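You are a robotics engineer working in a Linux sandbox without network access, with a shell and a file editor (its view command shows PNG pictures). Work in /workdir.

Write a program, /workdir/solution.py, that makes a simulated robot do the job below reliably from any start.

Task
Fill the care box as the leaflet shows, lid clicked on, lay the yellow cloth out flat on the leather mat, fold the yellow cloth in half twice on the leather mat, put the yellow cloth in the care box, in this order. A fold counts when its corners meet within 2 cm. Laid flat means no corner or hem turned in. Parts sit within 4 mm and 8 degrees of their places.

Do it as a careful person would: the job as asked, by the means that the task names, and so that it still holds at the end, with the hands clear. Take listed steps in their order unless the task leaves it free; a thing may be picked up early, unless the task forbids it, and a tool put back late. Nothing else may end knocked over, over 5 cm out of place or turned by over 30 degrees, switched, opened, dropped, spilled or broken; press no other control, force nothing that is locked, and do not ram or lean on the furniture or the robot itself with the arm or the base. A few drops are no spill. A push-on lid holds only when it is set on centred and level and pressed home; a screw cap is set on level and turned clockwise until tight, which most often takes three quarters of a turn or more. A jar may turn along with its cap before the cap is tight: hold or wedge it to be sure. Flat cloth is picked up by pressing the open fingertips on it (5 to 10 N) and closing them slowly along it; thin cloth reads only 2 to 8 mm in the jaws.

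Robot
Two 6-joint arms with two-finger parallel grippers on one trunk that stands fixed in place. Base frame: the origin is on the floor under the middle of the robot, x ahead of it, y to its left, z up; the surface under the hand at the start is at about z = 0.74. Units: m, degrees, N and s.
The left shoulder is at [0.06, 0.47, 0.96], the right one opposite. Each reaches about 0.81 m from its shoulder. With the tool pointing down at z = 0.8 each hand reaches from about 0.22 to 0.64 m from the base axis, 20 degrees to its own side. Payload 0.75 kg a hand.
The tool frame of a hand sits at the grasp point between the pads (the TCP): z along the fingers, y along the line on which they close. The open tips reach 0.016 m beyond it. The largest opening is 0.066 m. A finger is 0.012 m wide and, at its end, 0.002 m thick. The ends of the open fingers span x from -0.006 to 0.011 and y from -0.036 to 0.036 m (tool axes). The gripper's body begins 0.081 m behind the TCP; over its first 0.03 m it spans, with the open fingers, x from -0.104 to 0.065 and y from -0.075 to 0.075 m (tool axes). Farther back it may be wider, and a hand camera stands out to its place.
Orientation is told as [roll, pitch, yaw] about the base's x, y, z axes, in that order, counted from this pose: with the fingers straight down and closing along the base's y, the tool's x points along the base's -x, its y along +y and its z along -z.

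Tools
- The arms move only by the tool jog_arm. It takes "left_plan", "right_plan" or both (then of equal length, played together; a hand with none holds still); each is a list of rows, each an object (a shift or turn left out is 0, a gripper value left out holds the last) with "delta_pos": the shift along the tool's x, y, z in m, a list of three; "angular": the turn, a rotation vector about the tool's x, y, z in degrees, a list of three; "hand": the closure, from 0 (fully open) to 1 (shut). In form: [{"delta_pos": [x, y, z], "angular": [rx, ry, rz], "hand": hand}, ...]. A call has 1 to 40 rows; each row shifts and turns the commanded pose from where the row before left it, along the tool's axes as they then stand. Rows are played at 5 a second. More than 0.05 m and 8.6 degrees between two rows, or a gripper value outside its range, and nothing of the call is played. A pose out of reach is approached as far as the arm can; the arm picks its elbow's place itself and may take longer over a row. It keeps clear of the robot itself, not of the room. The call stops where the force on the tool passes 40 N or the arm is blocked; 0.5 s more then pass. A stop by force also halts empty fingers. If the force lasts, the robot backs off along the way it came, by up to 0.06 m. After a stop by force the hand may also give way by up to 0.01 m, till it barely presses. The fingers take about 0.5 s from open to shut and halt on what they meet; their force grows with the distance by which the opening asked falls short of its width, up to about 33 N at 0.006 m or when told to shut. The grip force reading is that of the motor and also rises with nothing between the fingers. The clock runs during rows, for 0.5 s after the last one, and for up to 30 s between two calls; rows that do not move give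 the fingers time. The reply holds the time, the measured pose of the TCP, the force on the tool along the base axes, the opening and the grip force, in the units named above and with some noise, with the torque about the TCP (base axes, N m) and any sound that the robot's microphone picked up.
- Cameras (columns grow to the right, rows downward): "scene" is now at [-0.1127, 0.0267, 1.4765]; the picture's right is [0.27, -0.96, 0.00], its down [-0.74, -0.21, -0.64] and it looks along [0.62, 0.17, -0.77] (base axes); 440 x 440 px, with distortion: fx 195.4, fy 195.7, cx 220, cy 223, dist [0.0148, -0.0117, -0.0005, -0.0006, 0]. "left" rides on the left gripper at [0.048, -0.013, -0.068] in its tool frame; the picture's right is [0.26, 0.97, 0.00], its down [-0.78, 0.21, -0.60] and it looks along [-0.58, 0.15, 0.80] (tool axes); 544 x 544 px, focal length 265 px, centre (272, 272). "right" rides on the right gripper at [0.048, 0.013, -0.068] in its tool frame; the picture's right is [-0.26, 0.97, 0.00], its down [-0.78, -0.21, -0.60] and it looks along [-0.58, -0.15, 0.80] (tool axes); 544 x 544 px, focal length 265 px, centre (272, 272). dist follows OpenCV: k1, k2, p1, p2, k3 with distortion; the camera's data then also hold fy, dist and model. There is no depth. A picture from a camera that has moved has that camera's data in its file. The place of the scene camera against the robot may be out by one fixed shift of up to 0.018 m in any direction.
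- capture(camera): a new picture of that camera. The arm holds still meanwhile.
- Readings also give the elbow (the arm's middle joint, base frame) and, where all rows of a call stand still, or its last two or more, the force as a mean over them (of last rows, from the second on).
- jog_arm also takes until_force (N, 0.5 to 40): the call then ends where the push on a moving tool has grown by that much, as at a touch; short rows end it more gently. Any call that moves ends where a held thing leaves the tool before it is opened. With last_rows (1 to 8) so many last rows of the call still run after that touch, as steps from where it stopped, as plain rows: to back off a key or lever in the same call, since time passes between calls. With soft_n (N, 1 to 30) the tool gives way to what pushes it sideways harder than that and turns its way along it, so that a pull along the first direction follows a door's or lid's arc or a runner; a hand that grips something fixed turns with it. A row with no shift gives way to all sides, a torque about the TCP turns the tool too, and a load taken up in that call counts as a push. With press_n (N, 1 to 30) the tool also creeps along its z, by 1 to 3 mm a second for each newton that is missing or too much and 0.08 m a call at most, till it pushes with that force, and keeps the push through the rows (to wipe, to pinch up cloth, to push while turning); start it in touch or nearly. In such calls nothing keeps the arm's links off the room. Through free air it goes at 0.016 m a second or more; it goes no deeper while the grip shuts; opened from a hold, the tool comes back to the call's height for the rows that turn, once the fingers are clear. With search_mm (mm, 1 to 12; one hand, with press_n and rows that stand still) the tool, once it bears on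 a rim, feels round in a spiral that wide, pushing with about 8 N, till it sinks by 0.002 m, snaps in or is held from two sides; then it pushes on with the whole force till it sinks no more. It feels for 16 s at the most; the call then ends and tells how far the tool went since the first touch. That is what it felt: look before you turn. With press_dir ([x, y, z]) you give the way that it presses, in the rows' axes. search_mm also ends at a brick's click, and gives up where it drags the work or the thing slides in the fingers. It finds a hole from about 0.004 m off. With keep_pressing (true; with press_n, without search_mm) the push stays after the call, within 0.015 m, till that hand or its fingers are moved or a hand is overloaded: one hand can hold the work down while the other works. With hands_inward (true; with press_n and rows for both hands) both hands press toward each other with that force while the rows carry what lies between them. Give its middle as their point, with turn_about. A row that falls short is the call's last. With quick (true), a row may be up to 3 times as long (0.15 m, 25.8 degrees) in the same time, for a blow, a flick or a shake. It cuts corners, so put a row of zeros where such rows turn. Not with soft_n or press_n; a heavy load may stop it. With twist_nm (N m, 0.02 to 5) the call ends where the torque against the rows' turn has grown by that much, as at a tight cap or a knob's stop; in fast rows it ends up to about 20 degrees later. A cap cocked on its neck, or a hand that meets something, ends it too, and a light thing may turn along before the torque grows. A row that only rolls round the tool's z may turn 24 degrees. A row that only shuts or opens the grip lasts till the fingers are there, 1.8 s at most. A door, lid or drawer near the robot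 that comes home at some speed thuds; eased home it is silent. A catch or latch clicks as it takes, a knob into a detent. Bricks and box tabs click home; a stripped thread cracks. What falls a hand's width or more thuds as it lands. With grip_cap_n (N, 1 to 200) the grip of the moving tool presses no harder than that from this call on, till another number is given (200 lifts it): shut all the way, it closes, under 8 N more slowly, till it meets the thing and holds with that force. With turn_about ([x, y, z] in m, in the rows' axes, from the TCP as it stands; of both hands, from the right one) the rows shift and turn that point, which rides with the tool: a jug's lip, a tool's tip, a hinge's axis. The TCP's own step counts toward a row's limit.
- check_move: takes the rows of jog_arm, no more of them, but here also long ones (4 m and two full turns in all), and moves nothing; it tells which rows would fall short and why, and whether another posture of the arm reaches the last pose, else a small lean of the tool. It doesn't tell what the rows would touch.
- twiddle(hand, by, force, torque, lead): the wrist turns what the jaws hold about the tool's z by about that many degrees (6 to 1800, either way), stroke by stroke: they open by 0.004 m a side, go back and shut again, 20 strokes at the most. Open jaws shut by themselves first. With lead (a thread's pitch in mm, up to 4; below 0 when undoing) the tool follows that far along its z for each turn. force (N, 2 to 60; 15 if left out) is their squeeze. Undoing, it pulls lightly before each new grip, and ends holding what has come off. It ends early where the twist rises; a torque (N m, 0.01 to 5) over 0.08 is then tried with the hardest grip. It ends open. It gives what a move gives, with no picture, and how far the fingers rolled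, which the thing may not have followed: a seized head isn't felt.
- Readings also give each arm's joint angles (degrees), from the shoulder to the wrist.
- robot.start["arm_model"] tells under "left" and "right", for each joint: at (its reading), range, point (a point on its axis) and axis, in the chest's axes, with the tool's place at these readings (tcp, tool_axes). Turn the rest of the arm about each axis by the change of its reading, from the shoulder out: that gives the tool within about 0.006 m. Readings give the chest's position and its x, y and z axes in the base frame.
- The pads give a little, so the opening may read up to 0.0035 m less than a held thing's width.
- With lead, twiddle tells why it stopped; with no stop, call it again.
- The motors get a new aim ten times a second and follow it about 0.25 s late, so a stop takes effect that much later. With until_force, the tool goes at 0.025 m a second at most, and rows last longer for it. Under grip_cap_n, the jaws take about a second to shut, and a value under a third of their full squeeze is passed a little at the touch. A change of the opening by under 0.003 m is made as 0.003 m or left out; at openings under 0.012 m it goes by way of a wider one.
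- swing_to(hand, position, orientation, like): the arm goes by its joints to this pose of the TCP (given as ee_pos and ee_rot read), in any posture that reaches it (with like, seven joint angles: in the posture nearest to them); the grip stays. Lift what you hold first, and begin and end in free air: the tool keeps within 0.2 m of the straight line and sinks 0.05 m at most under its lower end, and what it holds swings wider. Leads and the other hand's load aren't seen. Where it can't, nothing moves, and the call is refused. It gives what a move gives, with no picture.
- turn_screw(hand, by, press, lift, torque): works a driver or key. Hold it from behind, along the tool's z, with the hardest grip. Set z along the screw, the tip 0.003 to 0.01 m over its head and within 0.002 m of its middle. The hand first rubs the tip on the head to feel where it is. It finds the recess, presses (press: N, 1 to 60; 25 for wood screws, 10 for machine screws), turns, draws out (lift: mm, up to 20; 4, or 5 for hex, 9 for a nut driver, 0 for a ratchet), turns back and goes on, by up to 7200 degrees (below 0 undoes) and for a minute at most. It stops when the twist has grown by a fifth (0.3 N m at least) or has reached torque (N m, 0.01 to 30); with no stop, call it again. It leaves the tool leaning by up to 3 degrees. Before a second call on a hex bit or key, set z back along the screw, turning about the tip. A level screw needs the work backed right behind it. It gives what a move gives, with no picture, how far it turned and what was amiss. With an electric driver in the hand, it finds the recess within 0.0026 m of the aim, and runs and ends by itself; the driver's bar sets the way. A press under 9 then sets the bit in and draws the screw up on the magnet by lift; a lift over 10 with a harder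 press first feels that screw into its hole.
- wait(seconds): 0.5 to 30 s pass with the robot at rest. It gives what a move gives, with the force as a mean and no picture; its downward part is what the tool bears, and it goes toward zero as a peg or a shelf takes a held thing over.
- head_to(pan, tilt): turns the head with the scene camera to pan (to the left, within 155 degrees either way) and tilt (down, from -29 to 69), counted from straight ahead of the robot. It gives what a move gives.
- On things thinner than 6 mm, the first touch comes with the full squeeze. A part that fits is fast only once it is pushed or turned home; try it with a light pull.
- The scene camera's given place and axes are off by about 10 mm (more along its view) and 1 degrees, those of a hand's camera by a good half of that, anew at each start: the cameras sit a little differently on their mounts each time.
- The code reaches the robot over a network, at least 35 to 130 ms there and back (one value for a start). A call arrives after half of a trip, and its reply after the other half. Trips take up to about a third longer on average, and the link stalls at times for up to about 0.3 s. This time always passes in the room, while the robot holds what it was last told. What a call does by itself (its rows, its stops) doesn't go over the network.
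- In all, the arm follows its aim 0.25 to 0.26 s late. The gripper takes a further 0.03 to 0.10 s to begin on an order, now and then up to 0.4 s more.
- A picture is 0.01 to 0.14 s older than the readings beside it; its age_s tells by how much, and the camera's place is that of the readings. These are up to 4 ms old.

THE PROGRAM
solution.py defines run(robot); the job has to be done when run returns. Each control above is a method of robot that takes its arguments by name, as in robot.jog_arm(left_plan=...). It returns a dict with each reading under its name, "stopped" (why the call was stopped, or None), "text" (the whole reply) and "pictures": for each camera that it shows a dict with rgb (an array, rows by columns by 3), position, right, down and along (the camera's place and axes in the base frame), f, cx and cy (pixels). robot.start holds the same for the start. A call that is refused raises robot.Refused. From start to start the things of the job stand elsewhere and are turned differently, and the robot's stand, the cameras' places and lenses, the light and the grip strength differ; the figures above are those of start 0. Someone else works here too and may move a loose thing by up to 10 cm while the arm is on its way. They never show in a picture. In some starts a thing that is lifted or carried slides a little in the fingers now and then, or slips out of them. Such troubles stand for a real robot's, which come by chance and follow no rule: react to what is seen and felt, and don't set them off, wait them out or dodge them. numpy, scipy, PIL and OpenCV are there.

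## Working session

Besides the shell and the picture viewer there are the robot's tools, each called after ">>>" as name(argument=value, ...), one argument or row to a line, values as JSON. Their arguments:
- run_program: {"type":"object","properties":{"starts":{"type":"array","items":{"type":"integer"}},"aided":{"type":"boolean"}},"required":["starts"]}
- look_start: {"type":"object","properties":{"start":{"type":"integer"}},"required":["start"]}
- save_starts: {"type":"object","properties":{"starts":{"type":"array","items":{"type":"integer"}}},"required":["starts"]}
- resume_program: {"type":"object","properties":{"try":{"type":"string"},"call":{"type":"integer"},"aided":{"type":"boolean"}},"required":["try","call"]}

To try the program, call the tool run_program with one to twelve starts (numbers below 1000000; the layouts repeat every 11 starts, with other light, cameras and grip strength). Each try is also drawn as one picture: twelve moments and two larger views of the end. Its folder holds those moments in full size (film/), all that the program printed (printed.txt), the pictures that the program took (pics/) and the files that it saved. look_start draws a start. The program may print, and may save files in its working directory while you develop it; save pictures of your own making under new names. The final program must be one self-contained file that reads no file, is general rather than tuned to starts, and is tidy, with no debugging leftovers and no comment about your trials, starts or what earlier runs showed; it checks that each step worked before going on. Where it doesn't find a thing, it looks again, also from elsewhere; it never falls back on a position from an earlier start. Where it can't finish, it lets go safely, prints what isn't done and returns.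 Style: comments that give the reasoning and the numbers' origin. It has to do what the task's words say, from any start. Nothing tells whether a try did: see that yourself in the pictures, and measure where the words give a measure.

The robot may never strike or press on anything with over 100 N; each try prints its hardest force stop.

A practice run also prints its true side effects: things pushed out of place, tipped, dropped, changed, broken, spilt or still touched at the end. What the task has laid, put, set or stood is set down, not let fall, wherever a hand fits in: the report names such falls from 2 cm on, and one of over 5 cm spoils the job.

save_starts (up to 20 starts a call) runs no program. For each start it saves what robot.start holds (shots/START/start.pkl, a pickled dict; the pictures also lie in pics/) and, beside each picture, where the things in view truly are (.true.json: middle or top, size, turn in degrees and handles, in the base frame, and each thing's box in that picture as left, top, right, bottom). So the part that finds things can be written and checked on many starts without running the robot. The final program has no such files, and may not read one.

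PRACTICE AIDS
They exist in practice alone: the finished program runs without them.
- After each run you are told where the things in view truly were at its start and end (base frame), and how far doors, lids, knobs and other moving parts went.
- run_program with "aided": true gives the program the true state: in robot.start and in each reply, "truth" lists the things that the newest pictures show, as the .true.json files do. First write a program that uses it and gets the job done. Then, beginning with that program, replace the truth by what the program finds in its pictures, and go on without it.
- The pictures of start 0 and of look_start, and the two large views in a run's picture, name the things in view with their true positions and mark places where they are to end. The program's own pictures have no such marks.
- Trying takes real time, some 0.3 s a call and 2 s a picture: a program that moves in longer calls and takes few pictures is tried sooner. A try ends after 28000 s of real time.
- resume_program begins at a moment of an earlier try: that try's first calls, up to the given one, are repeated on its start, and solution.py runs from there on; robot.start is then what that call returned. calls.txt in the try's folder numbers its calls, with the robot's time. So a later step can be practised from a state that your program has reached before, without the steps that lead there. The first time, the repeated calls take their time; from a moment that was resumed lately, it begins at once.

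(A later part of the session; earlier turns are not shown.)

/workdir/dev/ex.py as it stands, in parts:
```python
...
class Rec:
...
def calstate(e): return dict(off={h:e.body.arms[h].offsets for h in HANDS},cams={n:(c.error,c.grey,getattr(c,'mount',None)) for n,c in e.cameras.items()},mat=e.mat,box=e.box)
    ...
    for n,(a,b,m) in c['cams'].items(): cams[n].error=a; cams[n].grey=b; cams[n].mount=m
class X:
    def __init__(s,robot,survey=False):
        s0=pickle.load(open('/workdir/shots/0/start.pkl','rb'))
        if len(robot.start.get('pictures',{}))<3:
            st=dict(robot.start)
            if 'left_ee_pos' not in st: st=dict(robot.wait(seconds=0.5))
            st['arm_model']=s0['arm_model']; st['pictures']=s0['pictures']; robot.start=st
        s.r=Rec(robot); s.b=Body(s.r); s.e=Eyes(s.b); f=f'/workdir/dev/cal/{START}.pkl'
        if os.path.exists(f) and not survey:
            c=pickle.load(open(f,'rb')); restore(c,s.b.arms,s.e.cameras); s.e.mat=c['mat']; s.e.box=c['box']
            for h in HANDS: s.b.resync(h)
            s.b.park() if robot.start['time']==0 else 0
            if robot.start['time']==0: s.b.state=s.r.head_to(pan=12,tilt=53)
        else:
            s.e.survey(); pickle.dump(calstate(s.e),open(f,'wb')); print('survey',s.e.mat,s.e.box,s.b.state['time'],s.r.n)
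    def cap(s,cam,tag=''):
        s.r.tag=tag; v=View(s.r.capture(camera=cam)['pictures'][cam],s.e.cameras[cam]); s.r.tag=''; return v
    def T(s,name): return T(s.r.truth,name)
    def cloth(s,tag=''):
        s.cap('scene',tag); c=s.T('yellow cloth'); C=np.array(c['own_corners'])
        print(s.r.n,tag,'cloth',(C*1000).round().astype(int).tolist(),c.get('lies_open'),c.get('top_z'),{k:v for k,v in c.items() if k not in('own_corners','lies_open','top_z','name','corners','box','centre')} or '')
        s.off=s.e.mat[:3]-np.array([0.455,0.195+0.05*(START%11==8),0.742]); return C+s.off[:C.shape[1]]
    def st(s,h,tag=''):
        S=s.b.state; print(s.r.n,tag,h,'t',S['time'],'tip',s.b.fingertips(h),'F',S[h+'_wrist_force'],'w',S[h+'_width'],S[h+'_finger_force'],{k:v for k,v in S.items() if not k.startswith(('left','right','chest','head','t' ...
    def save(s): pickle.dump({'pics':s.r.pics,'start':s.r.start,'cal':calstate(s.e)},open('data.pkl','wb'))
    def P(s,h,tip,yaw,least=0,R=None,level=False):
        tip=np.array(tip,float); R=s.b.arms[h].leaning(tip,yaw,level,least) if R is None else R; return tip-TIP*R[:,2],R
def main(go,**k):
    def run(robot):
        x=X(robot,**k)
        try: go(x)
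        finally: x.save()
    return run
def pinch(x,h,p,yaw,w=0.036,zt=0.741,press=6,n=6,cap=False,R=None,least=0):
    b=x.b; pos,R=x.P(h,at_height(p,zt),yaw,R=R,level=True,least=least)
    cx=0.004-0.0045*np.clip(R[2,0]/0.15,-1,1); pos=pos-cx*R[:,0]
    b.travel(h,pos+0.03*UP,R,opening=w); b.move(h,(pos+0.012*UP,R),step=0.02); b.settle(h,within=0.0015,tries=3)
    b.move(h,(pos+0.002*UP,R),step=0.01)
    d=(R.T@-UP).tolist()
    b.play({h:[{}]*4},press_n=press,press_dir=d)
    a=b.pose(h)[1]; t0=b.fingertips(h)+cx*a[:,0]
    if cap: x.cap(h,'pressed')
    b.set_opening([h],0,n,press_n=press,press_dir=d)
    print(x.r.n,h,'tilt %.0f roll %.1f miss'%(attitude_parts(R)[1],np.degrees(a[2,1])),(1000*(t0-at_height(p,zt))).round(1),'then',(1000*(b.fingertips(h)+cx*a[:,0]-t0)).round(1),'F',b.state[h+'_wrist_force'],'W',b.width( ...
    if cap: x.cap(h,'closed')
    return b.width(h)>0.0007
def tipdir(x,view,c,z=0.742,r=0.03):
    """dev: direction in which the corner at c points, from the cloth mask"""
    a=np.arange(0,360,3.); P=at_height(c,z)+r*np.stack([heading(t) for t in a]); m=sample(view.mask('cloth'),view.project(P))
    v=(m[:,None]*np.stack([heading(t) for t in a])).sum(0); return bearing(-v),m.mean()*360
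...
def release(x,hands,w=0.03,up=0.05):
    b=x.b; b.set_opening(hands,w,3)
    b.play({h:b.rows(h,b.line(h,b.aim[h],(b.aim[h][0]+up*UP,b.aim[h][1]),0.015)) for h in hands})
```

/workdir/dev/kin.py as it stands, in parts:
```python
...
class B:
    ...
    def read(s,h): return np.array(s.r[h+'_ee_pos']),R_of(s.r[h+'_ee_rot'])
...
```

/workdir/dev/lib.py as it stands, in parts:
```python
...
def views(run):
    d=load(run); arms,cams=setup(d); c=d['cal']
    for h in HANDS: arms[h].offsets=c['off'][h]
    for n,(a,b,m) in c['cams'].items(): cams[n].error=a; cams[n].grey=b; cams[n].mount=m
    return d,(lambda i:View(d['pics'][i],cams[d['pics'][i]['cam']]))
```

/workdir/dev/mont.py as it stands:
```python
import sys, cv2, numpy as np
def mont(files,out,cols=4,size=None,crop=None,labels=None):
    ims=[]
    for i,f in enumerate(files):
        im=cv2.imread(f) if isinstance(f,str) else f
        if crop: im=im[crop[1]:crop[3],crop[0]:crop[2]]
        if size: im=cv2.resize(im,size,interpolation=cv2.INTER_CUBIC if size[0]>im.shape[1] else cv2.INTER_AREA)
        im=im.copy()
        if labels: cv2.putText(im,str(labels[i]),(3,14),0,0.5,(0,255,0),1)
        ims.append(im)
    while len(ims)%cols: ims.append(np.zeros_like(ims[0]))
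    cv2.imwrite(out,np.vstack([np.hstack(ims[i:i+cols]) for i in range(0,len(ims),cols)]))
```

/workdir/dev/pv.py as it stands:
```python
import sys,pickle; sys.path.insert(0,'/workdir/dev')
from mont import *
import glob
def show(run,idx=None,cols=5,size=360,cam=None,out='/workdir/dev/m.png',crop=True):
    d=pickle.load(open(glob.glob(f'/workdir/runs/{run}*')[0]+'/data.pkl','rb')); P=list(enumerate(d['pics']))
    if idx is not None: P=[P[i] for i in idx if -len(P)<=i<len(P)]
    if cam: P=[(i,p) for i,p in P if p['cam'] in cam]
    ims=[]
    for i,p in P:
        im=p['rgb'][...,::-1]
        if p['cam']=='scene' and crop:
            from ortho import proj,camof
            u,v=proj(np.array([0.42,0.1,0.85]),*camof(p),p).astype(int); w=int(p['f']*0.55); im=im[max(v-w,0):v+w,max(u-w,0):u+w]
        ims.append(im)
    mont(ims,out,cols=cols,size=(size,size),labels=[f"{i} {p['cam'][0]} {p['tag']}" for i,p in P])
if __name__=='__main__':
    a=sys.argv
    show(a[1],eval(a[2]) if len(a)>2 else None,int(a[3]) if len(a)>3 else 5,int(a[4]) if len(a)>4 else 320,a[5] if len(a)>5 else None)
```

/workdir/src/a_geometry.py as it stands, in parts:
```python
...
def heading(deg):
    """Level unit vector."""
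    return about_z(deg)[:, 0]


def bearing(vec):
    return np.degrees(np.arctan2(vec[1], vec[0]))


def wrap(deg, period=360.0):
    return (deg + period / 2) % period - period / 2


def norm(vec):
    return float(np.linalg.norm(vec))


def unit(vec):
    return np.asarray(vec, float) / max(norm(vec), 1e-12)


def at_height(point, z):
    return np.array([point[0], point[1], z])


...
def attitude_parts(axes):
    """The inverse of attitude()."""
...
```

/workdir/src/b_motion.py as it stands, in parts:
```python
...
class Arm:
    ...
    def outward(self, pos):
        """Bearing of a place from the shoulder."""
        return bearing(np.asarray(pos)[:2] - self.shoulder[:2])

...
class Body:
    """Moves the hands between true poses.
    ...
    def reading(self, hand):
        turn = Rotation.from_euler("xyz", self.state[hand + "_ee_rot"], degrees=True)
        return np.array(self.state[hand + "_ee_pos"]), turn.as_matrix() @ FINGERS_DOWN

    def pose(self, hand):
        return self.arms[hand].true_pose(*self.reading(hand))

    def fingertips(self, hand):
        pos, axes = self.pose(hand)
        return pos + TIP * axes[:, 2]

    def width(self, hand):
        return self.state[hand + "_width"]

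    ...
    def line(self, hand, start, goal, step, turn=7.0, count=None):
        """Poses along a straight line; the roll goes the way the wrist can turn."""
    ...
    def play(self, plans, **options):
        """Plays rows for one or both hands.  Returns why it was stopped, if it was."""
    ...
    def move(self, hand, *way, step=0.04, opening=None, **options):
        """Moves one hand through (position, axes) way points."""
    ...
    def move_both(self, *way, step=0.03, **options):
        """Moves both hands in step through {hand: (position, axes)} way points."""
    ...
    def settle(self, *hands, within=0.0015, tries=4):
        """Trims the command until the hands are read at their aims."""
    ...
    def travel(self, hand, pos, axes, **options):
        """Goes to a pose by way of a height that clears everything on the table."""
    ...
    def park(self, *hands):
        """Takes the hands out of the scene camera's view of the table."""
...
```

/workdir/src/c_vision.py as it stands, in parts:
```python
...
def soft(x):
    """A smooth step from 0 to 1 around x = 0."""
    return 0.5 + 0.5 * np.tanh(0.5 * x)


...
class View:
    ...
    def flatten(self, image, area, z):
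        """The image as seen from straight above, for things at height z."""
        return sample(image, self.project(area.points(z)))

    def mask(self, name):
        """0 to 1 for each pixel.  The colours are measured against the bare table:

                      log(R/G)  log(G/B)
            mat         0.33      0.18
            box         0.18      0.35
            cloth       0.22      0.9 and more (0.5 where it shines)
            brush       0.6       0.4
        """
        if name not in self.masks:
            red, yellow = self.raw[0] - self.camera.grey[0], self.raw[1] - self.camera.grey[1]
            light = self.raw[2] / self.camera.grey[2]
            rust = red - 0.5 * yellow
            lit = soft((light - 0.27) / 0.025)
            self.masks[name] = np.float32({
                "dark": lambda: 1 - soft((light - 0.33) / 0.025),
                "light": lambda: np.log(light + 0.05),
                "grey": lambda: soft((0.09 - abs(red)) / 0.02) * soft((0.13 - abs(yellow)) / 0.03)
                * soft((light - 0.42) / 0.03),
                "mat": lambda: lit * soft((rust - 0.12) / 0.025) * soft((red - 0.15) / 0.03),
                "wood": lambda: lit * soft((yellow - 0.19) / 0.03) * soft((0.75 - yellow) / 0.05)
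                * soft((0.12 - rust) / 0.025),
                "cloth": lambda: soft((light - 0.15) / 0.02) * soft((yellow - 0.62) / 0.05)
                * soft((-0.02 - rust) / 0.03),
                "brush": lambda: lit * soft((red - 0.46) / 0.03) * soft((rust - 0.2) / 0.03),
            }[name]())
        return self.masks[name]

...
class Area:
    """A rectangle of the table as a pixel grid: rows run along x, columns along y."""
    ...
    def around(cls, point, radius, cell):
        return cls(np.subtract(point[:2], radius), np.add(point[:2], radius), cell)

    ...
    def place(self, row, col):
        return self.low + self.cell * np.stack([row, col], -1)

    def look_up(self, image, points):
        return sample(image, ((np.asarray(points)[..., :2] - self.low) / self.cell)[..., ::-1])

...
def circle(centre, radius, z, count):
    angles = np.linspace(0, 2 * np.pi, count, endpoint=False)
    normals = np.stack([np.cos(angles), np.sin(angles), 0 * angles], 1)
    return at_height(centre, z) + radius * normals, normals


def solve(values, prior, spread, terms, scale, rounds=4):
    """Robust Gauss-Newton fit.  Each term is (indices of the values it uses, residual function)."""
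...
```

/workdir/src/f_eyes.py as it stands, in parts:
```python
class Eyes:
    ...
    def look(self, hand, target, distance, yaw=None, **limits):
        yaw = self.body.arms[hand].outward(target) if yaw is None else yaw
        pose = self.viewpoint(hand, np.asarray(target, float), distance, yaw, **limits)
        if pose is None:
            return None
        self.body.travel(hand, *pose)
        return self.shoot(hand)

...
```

View /workdir/dev/m.png

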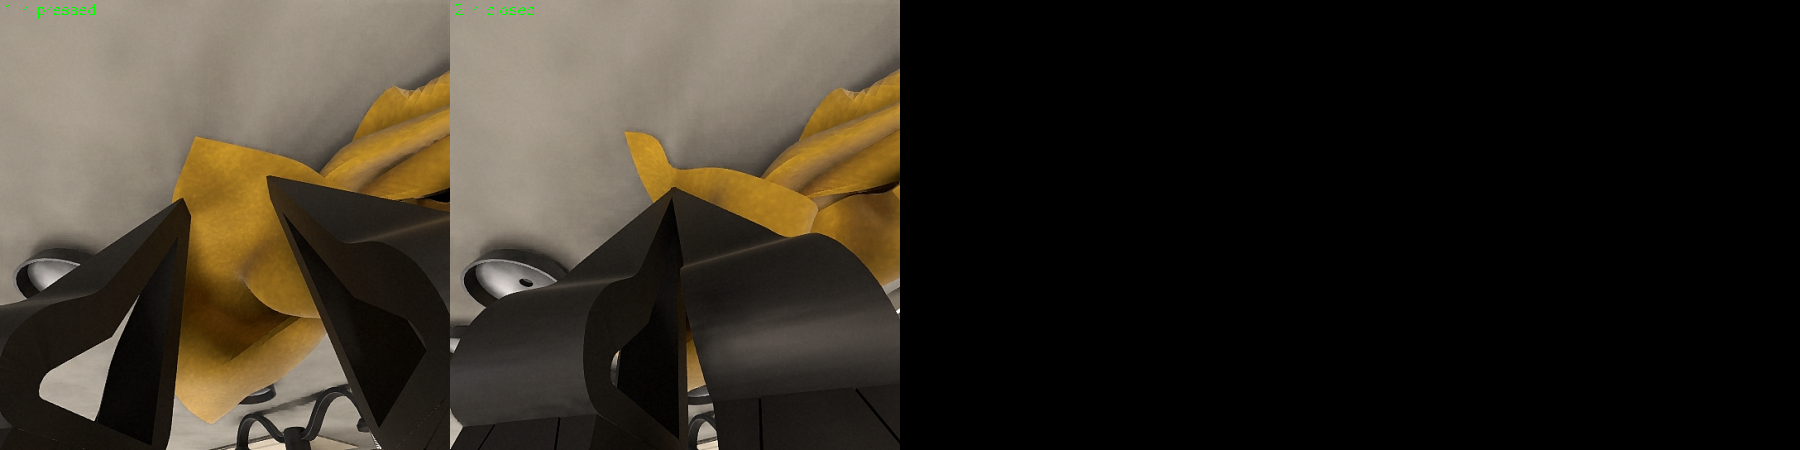

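```bash
cd /workdir; python3 - <<'EOF'
p='dev/ex.py'; s=open(p).read()
a=s.index("def pinch"); z=s.index("def tipdir")
s=s[:a]+'''def pinch(x,h,p,yaw,w=0.036,zt=0.741,press=6,n=6,cap=False,R=None,least=0,roll=0,sweep=0,soft=None,tag=''):
    b=x.b; A=b.arms[h]; A.REACH=0.575; pos,R=x.P(h,at_height(p,zt),yaw,R=R,level=True,least=least); del A.REACH
    R=R@rot([np.radians(roll-sweep),0,0]); cx=0.004-0.0045*np.clip(R[2,0]/0.15,-1,1); pos=at_height(p,zt)-TIP*R[:,2]-cx*R[:,0]
    b.travel(h,pos+0.03*UP,R,opening=w); b.move(h,(pos+0.012*UP,R),step=0.02); b.settle(h,within=0.001,tries=3)
    b.move(h,(pos+0.001*UP,R),step=0.01)
    o=dict(press_n=press,press_dir=(R.T@-UP).tolist())
    if soft: o['soft_n']=soft
    b.play({h:[{}]*5},**o)
    a=b.pose(h)[1]; t0=b.fingertips(h)+cx*a[:,0]; F=b.state[h+'_wrist_force'][2]
    if cap: x.cap(h,'pressed')
    o.pop('soft_n',0); w0=b.width(h)
    rows=[{'hand':float(1-w0*(1-k/n)/MAX_OPEN)} for k in range(1,n+1)]
    if sweep:
        for r in rows[:n*2//3]: r['angular']=[2*sweep/(n*2//3),0,0]
        o['turn_about']=[0,0,TIP]
    b.play({h:rows},**o); a2=b.pose(h)[1]
    print(x.r.n,tag,h[0],'tilt %.0f roll %.1f>%.1f'%(attitude_parts(R)[1],-np.degrees(a[2,1]),-np.degrees(a2[2,1])),(1000*(t0-at_height(p,zt))).round().astype(int),'F',F,'W',b.width(h))
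    if cap: x.cap(h,'closed')
    return 0.0007<b.width(h)<0.015
'''+s[z:]
open(p,'w').write(s)
EOF
cat > solution.py <<'EOF'
import sys; sys.path.insert(0,'/workdir/dev')
from ex import *
def go(x):
    b,e=x.b,x.e; h='right'
    for roll in(-2,-4,2):
        C=x.cloth('start')
        ok=pinch(x,h,C[3][:2]-0.028*heading(148)[:2],-32,cap=True,roll=roll,press=9)
        if ok: break
        release(x,[h])
    else: return
    b.move(h,x.P(h,[0.335,-0.15,0.77],-35),x.P(h,[0.33,-0.05,0.77],-45),x.P(h,[0.33,0.02,0.755],-50),x.P(h,[0.325,0.04,0.745],-50),step=0.02)
    release(x,[h]); x.r.tag='top'; v=e.look('right',[0.4,-0.08,0.74],0.3); b.park(); C=x.cloth('D moved')
    print(np.array([tipdir(x,v,c) for c in C]).round().tolist())
run=main(go)
EOF
```

```text
(no output)
```

>>> resume_program(
  try="011_start0",
  call=74,
  aided=true,
)

```text
start 0: the program ran to its end; ended at 136 s after 39 calls; force stops 0; side effects: none; picture: runs/018_start0/film.png
truly, at the start (base frame, m): care box middle [0.435, 0.39, 0.753], turned -28.0 degrees; polish tin middle [0.567, -0.036, 0.759], turned -91.0 degrees; polish brush middle [0.638, -0.175, 0.757], turned 77.0 degrees; polish tin lid middle [0.513, -0.116, 0.745], turned -83.0 degrees; yellow cloth middle [0.389, -0.132, 0.758], its own corners [[0.358, -0.022, 0.741], [0.364, -0.124, 0.741], [0.49, -0.228, 0.741], [0.319, -0.151, 0.741]], 24% lying open; leather mat top [0.455, 0.195, 0.742], turned -90.0 degrees; care box top [0.418, 0.357, 0.747], turned -28.0 degrees; long candle arm middle [0.31, -0.595, 0.769], turned -90.0 degrees; candlestick foot middle [0.49, -0.595, 0.819], turned -90.0 degrees; drip pan middle [0.41, -0.355, 0.745], turned -90.0 degrees; drip pan middle [0.315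, -0.355, 0.745], turned -90.0 degrees
truly, at the end (base frame, m): care box middle [0.452, 0.504, 0.751], turned -89.0 degrees; polish tin middle [0.567, -0.036, 0.759], turned -91.0 degrees; polish brush middle [0.638, -0.175, 0.757], turned 77.0 degrees; polish tin lid middle [0.513, -0.116, 0.745], turned -83.0 degrees; yellow cloth middle [0.393, -0.132, 0.756], its own corners [[0.357, -0.022, 0.741], [0.368, -0.122, 0.741], [0.49, -0.234, 0.741], [0.317, -0.155, 0.741]], 25% lying open; leather mat top [0.455, 0.195, 0.742], turned -90.0 degrees; care box top [0.415, 0.504, 0.745], turned -89.0 degrees; drip pan middle [0.315, -0.26, 0.745], turned -90.0 degrees; drip pan middle [0.41, -0.26, 0.745], turned -90.0 degrees; drip pan middle [0.315, -0.355, 0.745], turned -90.0 degrees; drip pan middle [0.41, -0.355, 0.745], turned -90.0 degrees; drip pan middle [0.5, -0.307, 0.745], turned -90.0 degrees; short candle arm middle [0.585, -0.32, 0.767], turned -90.0 degrees; flat offcut middle [0.265, 0.752, 0.888], turned -173.0 degrees; large forged hook middle [0.07, 0.73, 0.883], turned -172.0 degrees; long candle arm middle [0.31, -0.595, 0.769], turned -90.0 degrees
1 start cloth [[358, -22, 741], [364, -124, 741], [490, -228, 741], [319, -151, 741]] 0.24 0.792 
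10  r tilt 2 roll -2.2>-2.4 [0 1 0] F 10.3 W 0.0
14 start cloth [[357, -22, 741], [366, -123, 741], [490, -231, 741], [317, -154, 741]] 0.25 0.792 
23  r tilt 4 roll -5.0>-4.7 [3 3 1] F 12.4 W 0.0
27 start cloth [[357, -22, 741], [367, -122, 741], [490, -231, 741], [319, -151, 741]] 0.25 0.793 
36  r tilt 2 roll 0.2>-0.2 [4 6 0] F 16.2 W 0.0
```

```bash
cd /workdir; python3 dev/pv.py 018_start0 'range(1,12)' 4 400 right
```

```text
(no output)
```

View /workdir/dev/m.png

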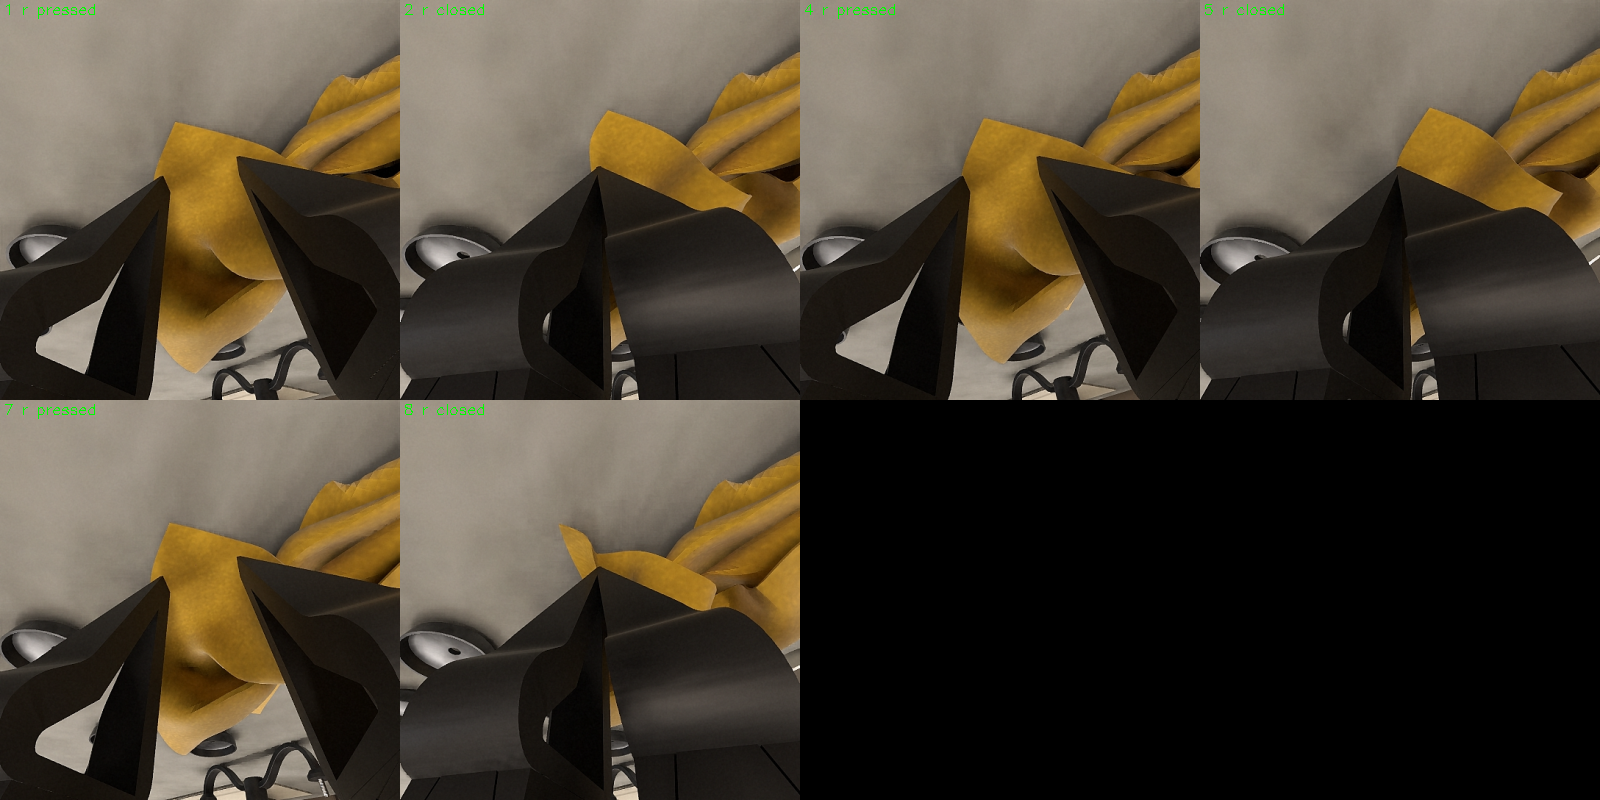

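```bash
cd /workdir; cat > solution.py <<'EOF'
import sys; sys.path.insert(0,'/workdir/dev')
from ex import *
def go(x):
    b,e=x.b,x.e; h='right'
    for k in(dict(),dict(sweep=2,n=9),dict(roll=-1)):
        C=x.cloth('start')
        ok=pinch(x,h,C[3][:2]+0.034*heading(-72)[:2]+0.012*heading(22)[:2],18,w=0.05,cap=True,press=7,**k)
        if ok: break
        release(x,[h])
    else: return
    b.move(h,x.P(h,[0.335,-0.17,0.77],18),x.P(h,[0.33,-0.07,0.77],0),x.P(h,[0.33,0.0,0.755],0),x.P(h,[0.325,0.02,0.745],0),step=0.02)
    release(x,[h],0.05); x.r.tag='top'; v=e.look('right',[0.4,-0.08,0.74],0.3); b.park(); C=x.cloth('D moved')
    print(np.array([tipdir(x,v,c) for c in C]).round().tolist())
run=main(go)
EOF
```

```text
(no output)
```

>>> resume_program(
  try="011_start0",
  call=74,
  aided=true,
)

```text
start 0: the program ran to its end; ended at 120 s after 19 calls; force stops 1, the hardest at 52 N; side effects: none; picture: runs/019_start0/film.png
truly, at the start (base frame, m): care box middle [0.435, 0.39, 0.753], turned -28.0 degrees; polish tin middle [0.567, -0.036, 0.759], turned -91.0 degrees; polish brush middle [0.638, -0.175, 0.757], turned 77.0 degrees; polish tin lid middle [0.513, -0.116, 0.745], turned -83.0 degrees; yellow cloth middle [0.389, -0.132, 0.758], its own corners [[0.358, -0.022, 0.741], [0.364, -0.124, 0.741], [0.49, -0.228, 0.741], [0.319, -0.151, 0.741]], 24% lying open; leather mat top [0.455, 0.195, 0.742], turned -90.0 degrees; care box top [0.418, 0.357, 0.747], turned -28.0 degrees; long candle arm middle [0.31, -0.595, 0.769], turned -90.0 degrees; candlestick foot middle [0.49, -0.595, 0.819], turned -90.0 degrees; drip pan middle [0.41, -0.355, 0.745], turned -90.0 degrees; drip pan middle [0.315, -0.355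, 0.745], turned -90.0 degrees
truly, at the end (base frame, m): care box middle [0.452, 0.504, 0.751], turned -89.0 degrees; polish tin middle [0.567, -0.036, 0.759], turned -91.0 degrees; polish brush middle [0.638, -0.175, 0.757], turned 77.0 degrees; polish tin lid middle [0.513, -0.116, 0.745], turned -83.0 degrees; yellow cloth middle [0.365, -0.059, 0.754], its own corners [[0.377, 0.01, 0.742], [0.364, -0.059, 0.74], [0.32, -0.209, 0.741], [0.324, 0.012, 0.741]], 27% lying open; leather mat top [0.455, 0.195, 0.742], turned -90.0 degrees; care box top [0.415, 0.504, 0.745], turned -89.0 degrees; drip pan middle [0.315, -0.355, 0.745], turned -90.0 degrees; drip pan middle [0.41, -0.355, 0.745], turned -90.0 degrees; flat offcut middle [0.265, 0.752, 0.888], turned -173.0 degrees; long candle arm middle [0.31, -0.595, 0.769], turned -90.0 degrees; drip pan middle [0.315, -0.26, 0.745], turned -90.0 degrees; drip pan middle [0.41, -0.26, 0.745], turned -90.0 degrees; drip pan middle [0.5, -0.307, 0.745], turned -90.0 degrees; candlestick foot middle [0.49, -0.595, 0.819], turned -90.0 degrees; short candle arm middle [0.585, -0.32, 0.767], turned -90.0 degrees
1 start cloth [[358, -22, 741], [364, -124, 741], [490, -228, 741], [319, -151, 741]] 0.24 0.792 
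10  r tilt 0 roll -0.2>-0.1 [1 1 0] F 12.7 W 0.002
STOP 13 stopped in row 2 (right hand): the force on the tool passed its limit at 52 N (the readings are from after the stop); the commanded pose is now the measured one
19 D moved cloth [[377, 10, 742], [364, -59, 740], [320, -209, 741], [324, 12, 741]] 0.27 0.788 
[[126.0, 101.0], [112.0, 313.0], [-99.0, 57.0], [100.0, 73.0]]
```

```bash
cd /workdir; python3 dev/pv.py 019_start0 'range(1,12)' 4 400 right
```

```text
(no output)
```

View /workdir/dev/m.png

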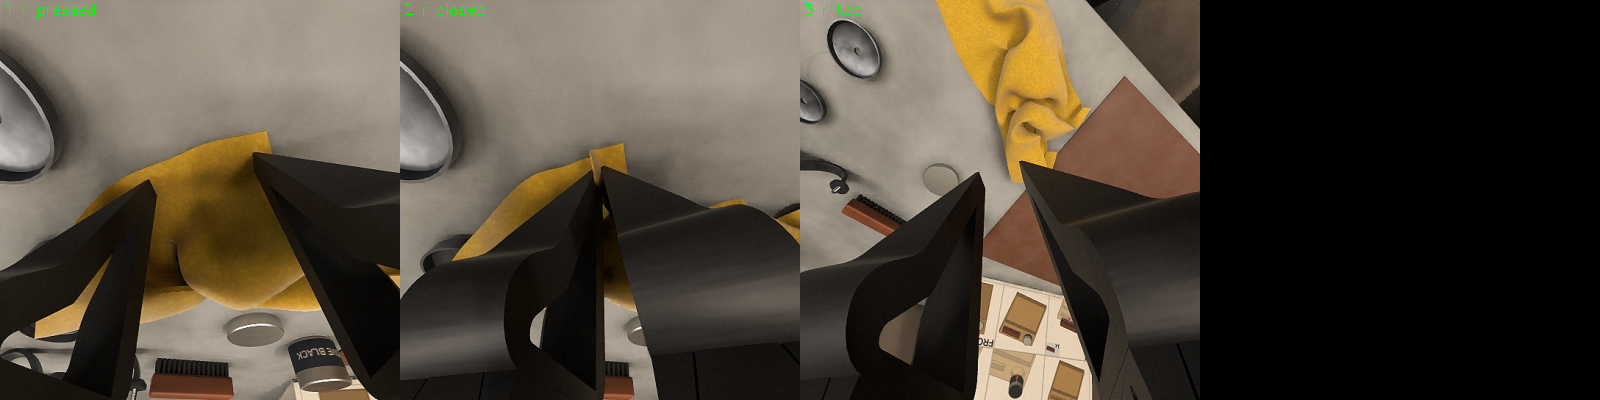

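```bash
cd /workdir; cat > src/g_cloth_vision.py <<'EOF'
# ----------------------------------------------------------------------------
# Seeing the cloth
# ----------------------------------------------------------------------------
CLOTH_SIDE = 0.30


class Corner:
    """A corner of the cloth: its tip and the directions of its two hems, anticlockwise."""

    def __init__(self, tip, hems, lengths):
        self.tip, self.hems, self.lengths = tip, hems, lengths
        self.inward = unit(hems[0] + hems[1])


def outlines(view, area, z):
    """The cloth's outlines, a point to the millimetre, and where they are truly seen."""
    mask = view.flatten(view.mask("cloth"), area, z)
    hidden = view.flatten(view.mask("dark") * (1 - view.mask("cloth")) - 1, area, z) > -0.5
    hidden = cv2.dilate(cv2.morphologyEx(np.uint8(hidden), cv2.MORPH_OPEN, np.ones((7, 7))), np.ones((7, 7)))
    found = []
    for contour in cv2.findContours(np.uint8(mask > 0.5), cv2.RETR_EXTERNAL, cv2.CHAIN_APPROX_NONE)[0]:
        if cv2.contourArea(contour) * area.cell ** 2 > 0.03 ** 2:
            cols, rows = contour[::-1, 0].T
            points = ndimage.gaussian_filter1d(area.place(rows, cols), 1.0, axis=0, mode="wrap")
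            run = np.r_[0, np.cumsum(np.linalg.norm(np.diff(points, axis=0), axis=1))]
            steps = np.arange(0, run[-1], 0.001)
            points = np.stack([np.interp(steps, run, points[:, i]) for i in (0, 1)], 1)
            if cv2.contourArea(np.float32(points), oriented=True) < 0:
                points = points[::-1]
            found.append((points, area.look_up(hidden, points) == 0))
    return found


def cross(a, b):
    return a[..., 0] * b[..., 1] - a[..., 1] * b[..., 0]


def seen_corners(view, area, z):
    """Sharp, roughly square corners with straight sides in the cloth's outline."""
    corners = []
    for points, seen in outlines(view, area, z):
        ahead, behind = np.roll(points, -14, 0) - points, np.roll(points, 14, 0) - points
        angle = np.degrees(np.arctan2(cross(ahead, behind), (ahead * behind).sum(1))) % 360
        for i in np.flatnonzero((angle == ndimage.minimum_filter1d(angle, 21, mode="wrap")) & (angle < 125)):
            if not seen[np.arange(i - 16, i + 17) % len(points)].all():
                continue
            lines, lengths = [], []
            for way in (1, -1):
                side = points[(i + way * np.arange(3, 150)) % len(points)]
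                middle = side[:20].mean(0)
                along = np.linalg.svd(side[:20] - middle)[2][0]
                along *= np.sign(along @ (middle - points[i]))
                astray = abs(cross(along, side - middle)) > 0.001 + 0.00012 * np.arange(len(side))
                lengths.append(0.003 + 0.001 * np.argmax(np.r_[astray, True]))
                lines.append((middle, along))
            (p, a), (q, b) = lines
            if min(lengths) > 0.018 and 55 < np.degrees(np.arctan2(cross(a, b), a @ b)) < 120:
                tip = p + a * cross(q - p, b) / cross(a, b)
                if norm(tip - points[i]) < 0.004:
                    corners.append(Corner(at_height(tip, z), [at_height(a, 0), at_height(b, 0)], lengths))
    return corners


def crossing(rays):
    """The point nearest to some (origin, direction) rays, and its largest distance from them."""
    across = [np.eye(3) - np.outer(d, d) for _, d in rays]
    point = np.linalg.solve(sum(across) + 1e-9 * np.eye(3), sum(m @ o for m, (o, _) in zip(across, rays)))
    return point, max(norm(m @ (point - o)) for m, (o, _) in zip(across, rays))


EOF
python3 - <<'EOF'
p='/workdir/dev/ex.py'; s=open(p).read()
s=s.replace("s.r=Rec(robot); s.b=Body(s.r);","s.r=Rec(robot); s.b=LBody(s.r);")
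s=s.replace("class X:","""class LBody(Body):
    def play(s,plans,**o):
        before={h:s.reading(h) for h in plans}; cmd={h:s.command[h] for h in plans}
        r=Body.play(s,plans,**o)
        s.__dict__.setdefault('log',[]).extend(dict(h=h,n=s.robot.n,cmd=cmd[h],before=before[h],read=s.reading(h),o=o,stop=r,rows=len(plans[h])) for h in plans)
        return r
class X:""").replace("'cal':calstate(s.e)}","'cal':calstate(s.e),'log':s.b.__dict__.get('log')}")
open(p,'w').write(s)
EOF
cat > dev/t_c.py <<'EOF'
from lib import *
def cview(v,A,z=0.742):
    im=np.clip(v.flatten(v.rgb,A,z),0,255).astype(np.uint8)[...,::-1].copy(); px=lambda p:tuple(((p[:2]-A.low)/A.cell).round().astype(int)[::-1].tolist())
    for P,seen in outlines(v,A,z):
        for p in P[seen][::3]: cv2.circle(im,px(p),0,(255,0,0),1)
    for c in seen_corners(v,A,z):
        for hm,l in zip(c.hems,c.lengths): cv2.line(im,px(c.tip),px(c.tip+hm*l),(0,0,255),1)
    return im[::-1,::-1]
if __name__=='__main__':
    ims=[]; A=Area((0.22,-0.32),(0.6,0.25),0.001)
    for run,I in(('011_start0',(0,9,10)),('013_start0',(1,)),('015_start0',(1,)),('019_start0',(3,4)),('014_start0',(4,)),('011_start8',(9,))):
        d,V=views(run); ims+=[cview(V(i),A) for i in I]
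    mont(ims,'m.png',3)
EOF
cd dev; python3 t_c.py
```

```text
(no output)
```

View /workdir/dev/m.png

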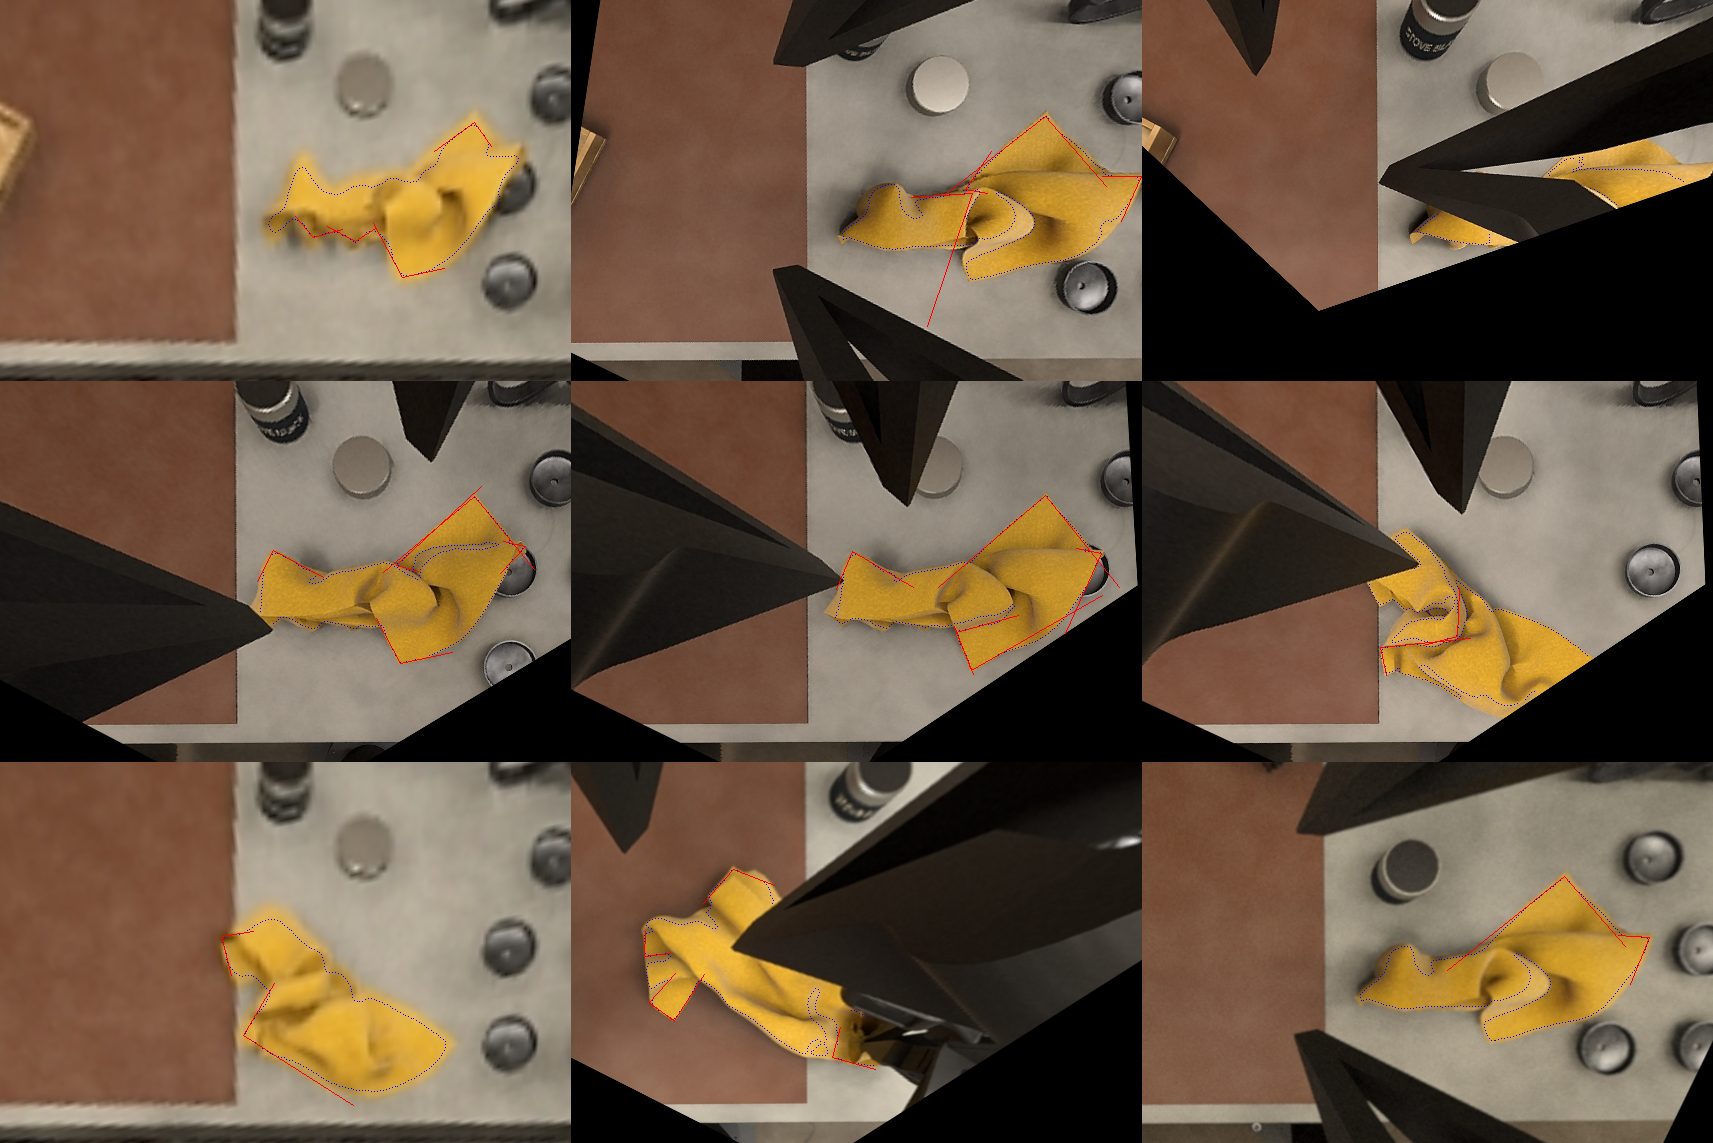

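```bash
cd /workdir/dev; cat > t_x.py <<'EOF'
from lib import *
ims=[]
for run,I in(('011_start0',(0,2,9)),('019_start0',(3,)),('014_start0',(4,)),('011_start8',(0,3,9))):
    d,V=views(run)
    for i in I:
        v=V(i); g=v.camera.grey; t=(v.raw[1]-g[1])-(v.raw[0]-g[0])
        im=np.clip(v.rgb[...,::-1]*0.6,0,255); im[t>0.2]=(255,0,0); im[t>0.27]=(0,255,0); im[t>0.35]=(0,255,255); im[t>0.5]=(0,128,255)
        if v.picture['cam']=='scene': im=im[100:330,80:400]
        ims.append(im.astype(np.uint8))
mont(ims,'m.png',4,(420,420))
EOF
python3 t_x.py
```

```text
(no output)
```

View /workdir/dev/m.png

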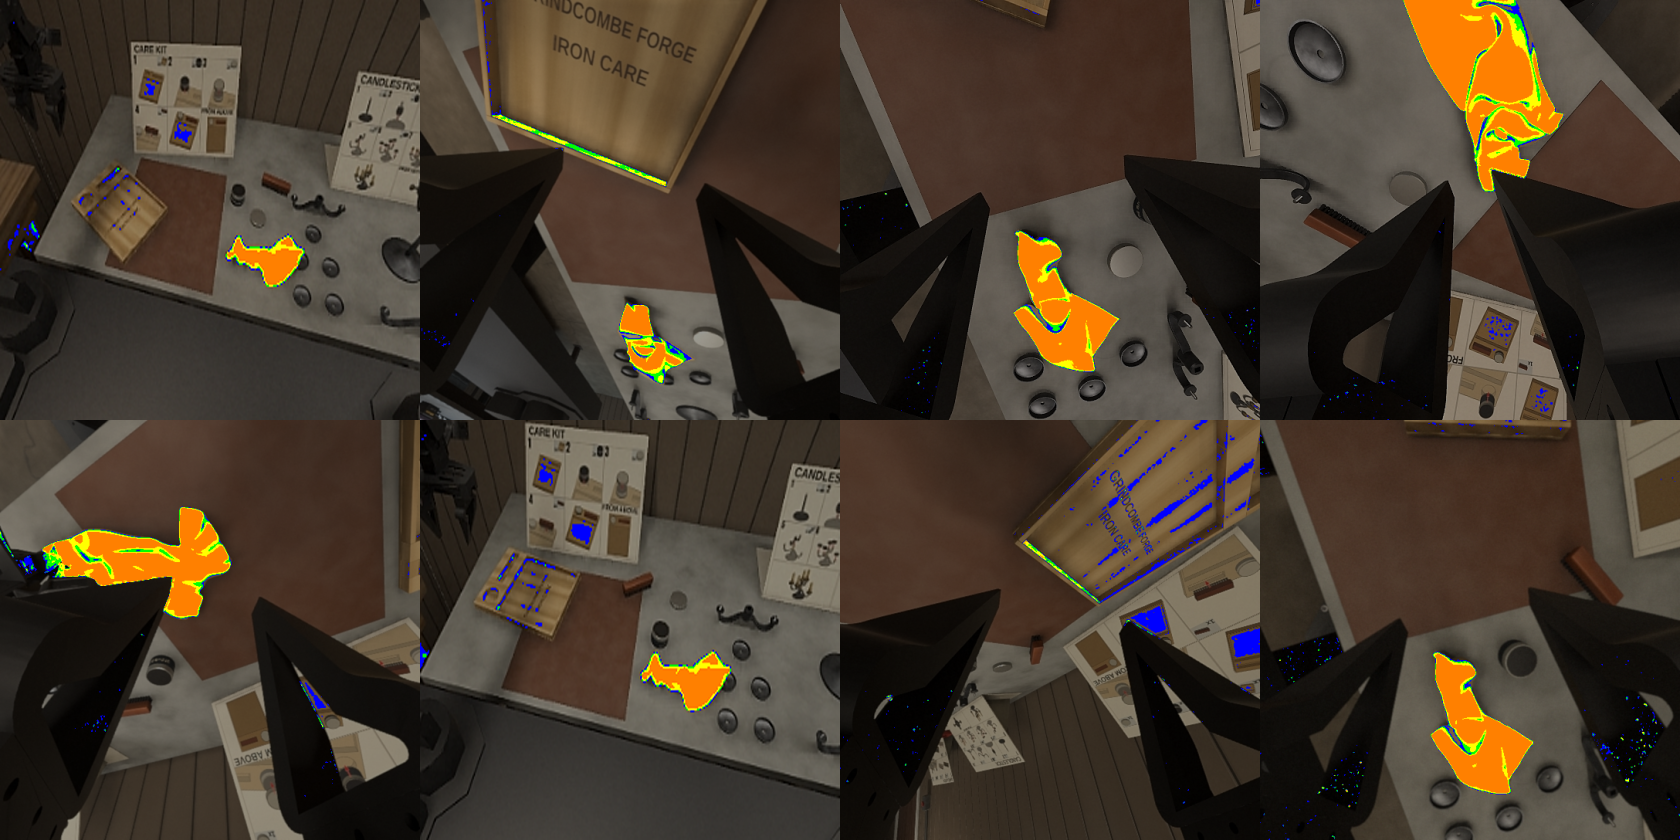

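```bash
cd /workdir; python3 - <<'EOF'
p='src/c_vision.py'; s=open(p).read()
s=s.replace('''soft((light - 0.15) / 0.02) * soft((yellow - 0.62) / 0.05)
                * soft((-0.02 - rust) / 0.03),''','''soft((light - 0.17) / 0.02) * soft((yellow - red - 0.26) / 0.06),''')
open(p,'w').write(s)
p='dev/ex.py'; s=open(p).read()
s+='''
def getcorner(x,h,c,dist=0.22):
    v=x.e.look(h,at_height(c,0.742),dist); cs=seen_corners(v,Area.around(c,0.12,0.0007),0.742)
    k=min(cs,key=lambda k:norm((k.tip-at_height(c,0.742))[:2])); print('corner',k.tip,[round(bearing(a)) for a in k.hems],np.round(k.lengths,3)); return k
def hempinch(x,h,k,i,w=0.05,along=None,inn=0.012,**o):
    p=k.tip+(along or w/2+0.009)*k.hems[i]+inn*k.hems[1-i]; yaw=bearing(k.hems[i])+90; out=x.b.arms[h].outward(p)
    yaw=out+wrap(yaw-out,180); return pinch(x,h,p,yaw,w=w,**o)
def two(x,xx,z,yc,d,yl=0,yr=0): return {'left':x.P('left',[xx,yc+d/2,z],yl),'right':x.P('right',[xx,yc-d/2,z],yr)}
'''
open(p,'w').write(s)
EOF
cat > solution.py <<'EOF'
import sys; sys.path.insert(0,'/workdir/dev')
from ex import *
def go(x):
    b,e=x.b,x.e
    C=x.cloth('start')
    kc=getcorner(x,'right',C[2]); b.park(); kd=getcorner(x,'left',C[3])
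    near=lambda k,o:int(np.argmax([a@(o.tip-k.tip) for a in k.hems]))
    ok=hempinch(x,'left',kd,near(kd,kc),w=0.044,press=7,cap=True)
    ok2=hempinch(x,'right',kc,int(np.argmin([a[0] for a in kc.hems])),w=0.044,press=7,cap=True)
    x.cloth('C')
    if not(ok and ok2): return
    up={h:(b.aim[h][0]+0.05*UP,b.aim[h][1]) for h in HANDS}
    b.move_both(up,two(x,0.34,1.0,-0.05,0.18),two(x,0.38,1.12,0.05,0.18),step=0.025); x.cloth('hang')
    b.move_both(two(x,0.52,1.08,0.18,0.19),step=0.025); x.cloth('far'); print(b.width('left'),b.width('right'))
run=main(go)
EOF
```

```text
(no output)
```

>>> resume_program(
  try="019_start0",
  call=93,
  aided=true,
)

```text
start 0: the program ran to its end; ended at 165 s after 33 calls; force stops 1, the hardest at 52 N; side effects: care cloth is still touched; picture: runs/020_start0/film.png
truly, at the start (base frame, m): care box middle [0.435, 0.39, 0.753], turned -28.0 degrees; polish tin middle [0.567, -0.036, 0.759], turned -91.0 degrees; polish brush middle [0.638, -0.175, 0.757], turned 77.0 degrees; polish tin lid middle [0.513, -0.116, 0.745], turned -83.0 degrees; yellow cloth middle [0.389, -0.132, 0.758], its own corners [[0.358, -0.022, 0.741], [0.364, -0.124, 0.741], [0.49, -0.228, 0.741], [0.319, -0.151, 0.741]], 24% lying open; leather mat top [0.455, 0.195, 0.742], turned -90.0 degrees; care box top [0.418, 0.357, 0.747], turned -28.0 degrees; long candle arm middle [0.31, -0.595, 0.769], turned -90.0 degrees; candlestick foot middle [0.49, -0.595, 0.819], turned -90.0 degrees; drip pan middle [0.41, -0.355, 0.745], turned -90.0 degrees; drip pan middle [0.315, -0.355, 0.745], turned -90.0 degrees
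truly, at the end (base frame, m): care box middle [0.452, 0.504, 0.751], turned -89.0 degrees; polish tin middle [0.567, -0.036, 0.759], turned -91.0 degrees; polish brush middle [0.638, -0.175, 0.757], turned 77.0 degrees; polish tin lid middle [0.513, -0.116, 0.745], turned -83.0 degrees; yellow cloth middle [0.531, 0.181, 0.976], its own corners [[0.538, 0.297, 0.85], [0.531, 0.065, 0.834], [0.5, 0.108, 1.055], [0.499, 0.272, 1.061]], 14% lying open; leather mat top [0.455, 0.195, 0.742], turned -90.0 degrees; care box top [0.415, 0.504, 0.745], turned -89.0 degrees; care kit leaflet middle [0.791, 0.219, 0.873], turned -81.0 degrees
1 start cloth [[377, 10, 742], [364, -59, 740], [320, -209, 741], [324, 12, 741]] 0.27 0.788 
corner [ 0.318 -0.206  0.742] [52, 139] [0.063 0.062]
corner [0.322 0.014 0.742] [-127, -22] [0.024 0.043]
17  l tilt 0 roll 0.4>0.6 [ 1 -4  0] F 9.5 W 0.0063
27  r tilt 0 roll 0.1>0.1 [-1 -2 -1] F 9.5 W 0.002
29 C cloth [[377, 10, 742], [364, -59, 740], [306, -194, 740], [312, -4, 741]] 0.22 0.787 
31 hang cloth [[399, 162, 877], [413, -63, 876], [364, -35, 1097], [365, 142, 1091]] 0.13 1.129 
33 far cloth [[542, 302, 850], [533, 68, 834], [500, 108, 1055], [499, 272, 1061]] 0.14 1.093 
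0.002 0.002
```

```bash
cd /workdir; python3 dev/pv.py 020_start0 'range(1,11)' 5 384
```

```text
(no output)
```

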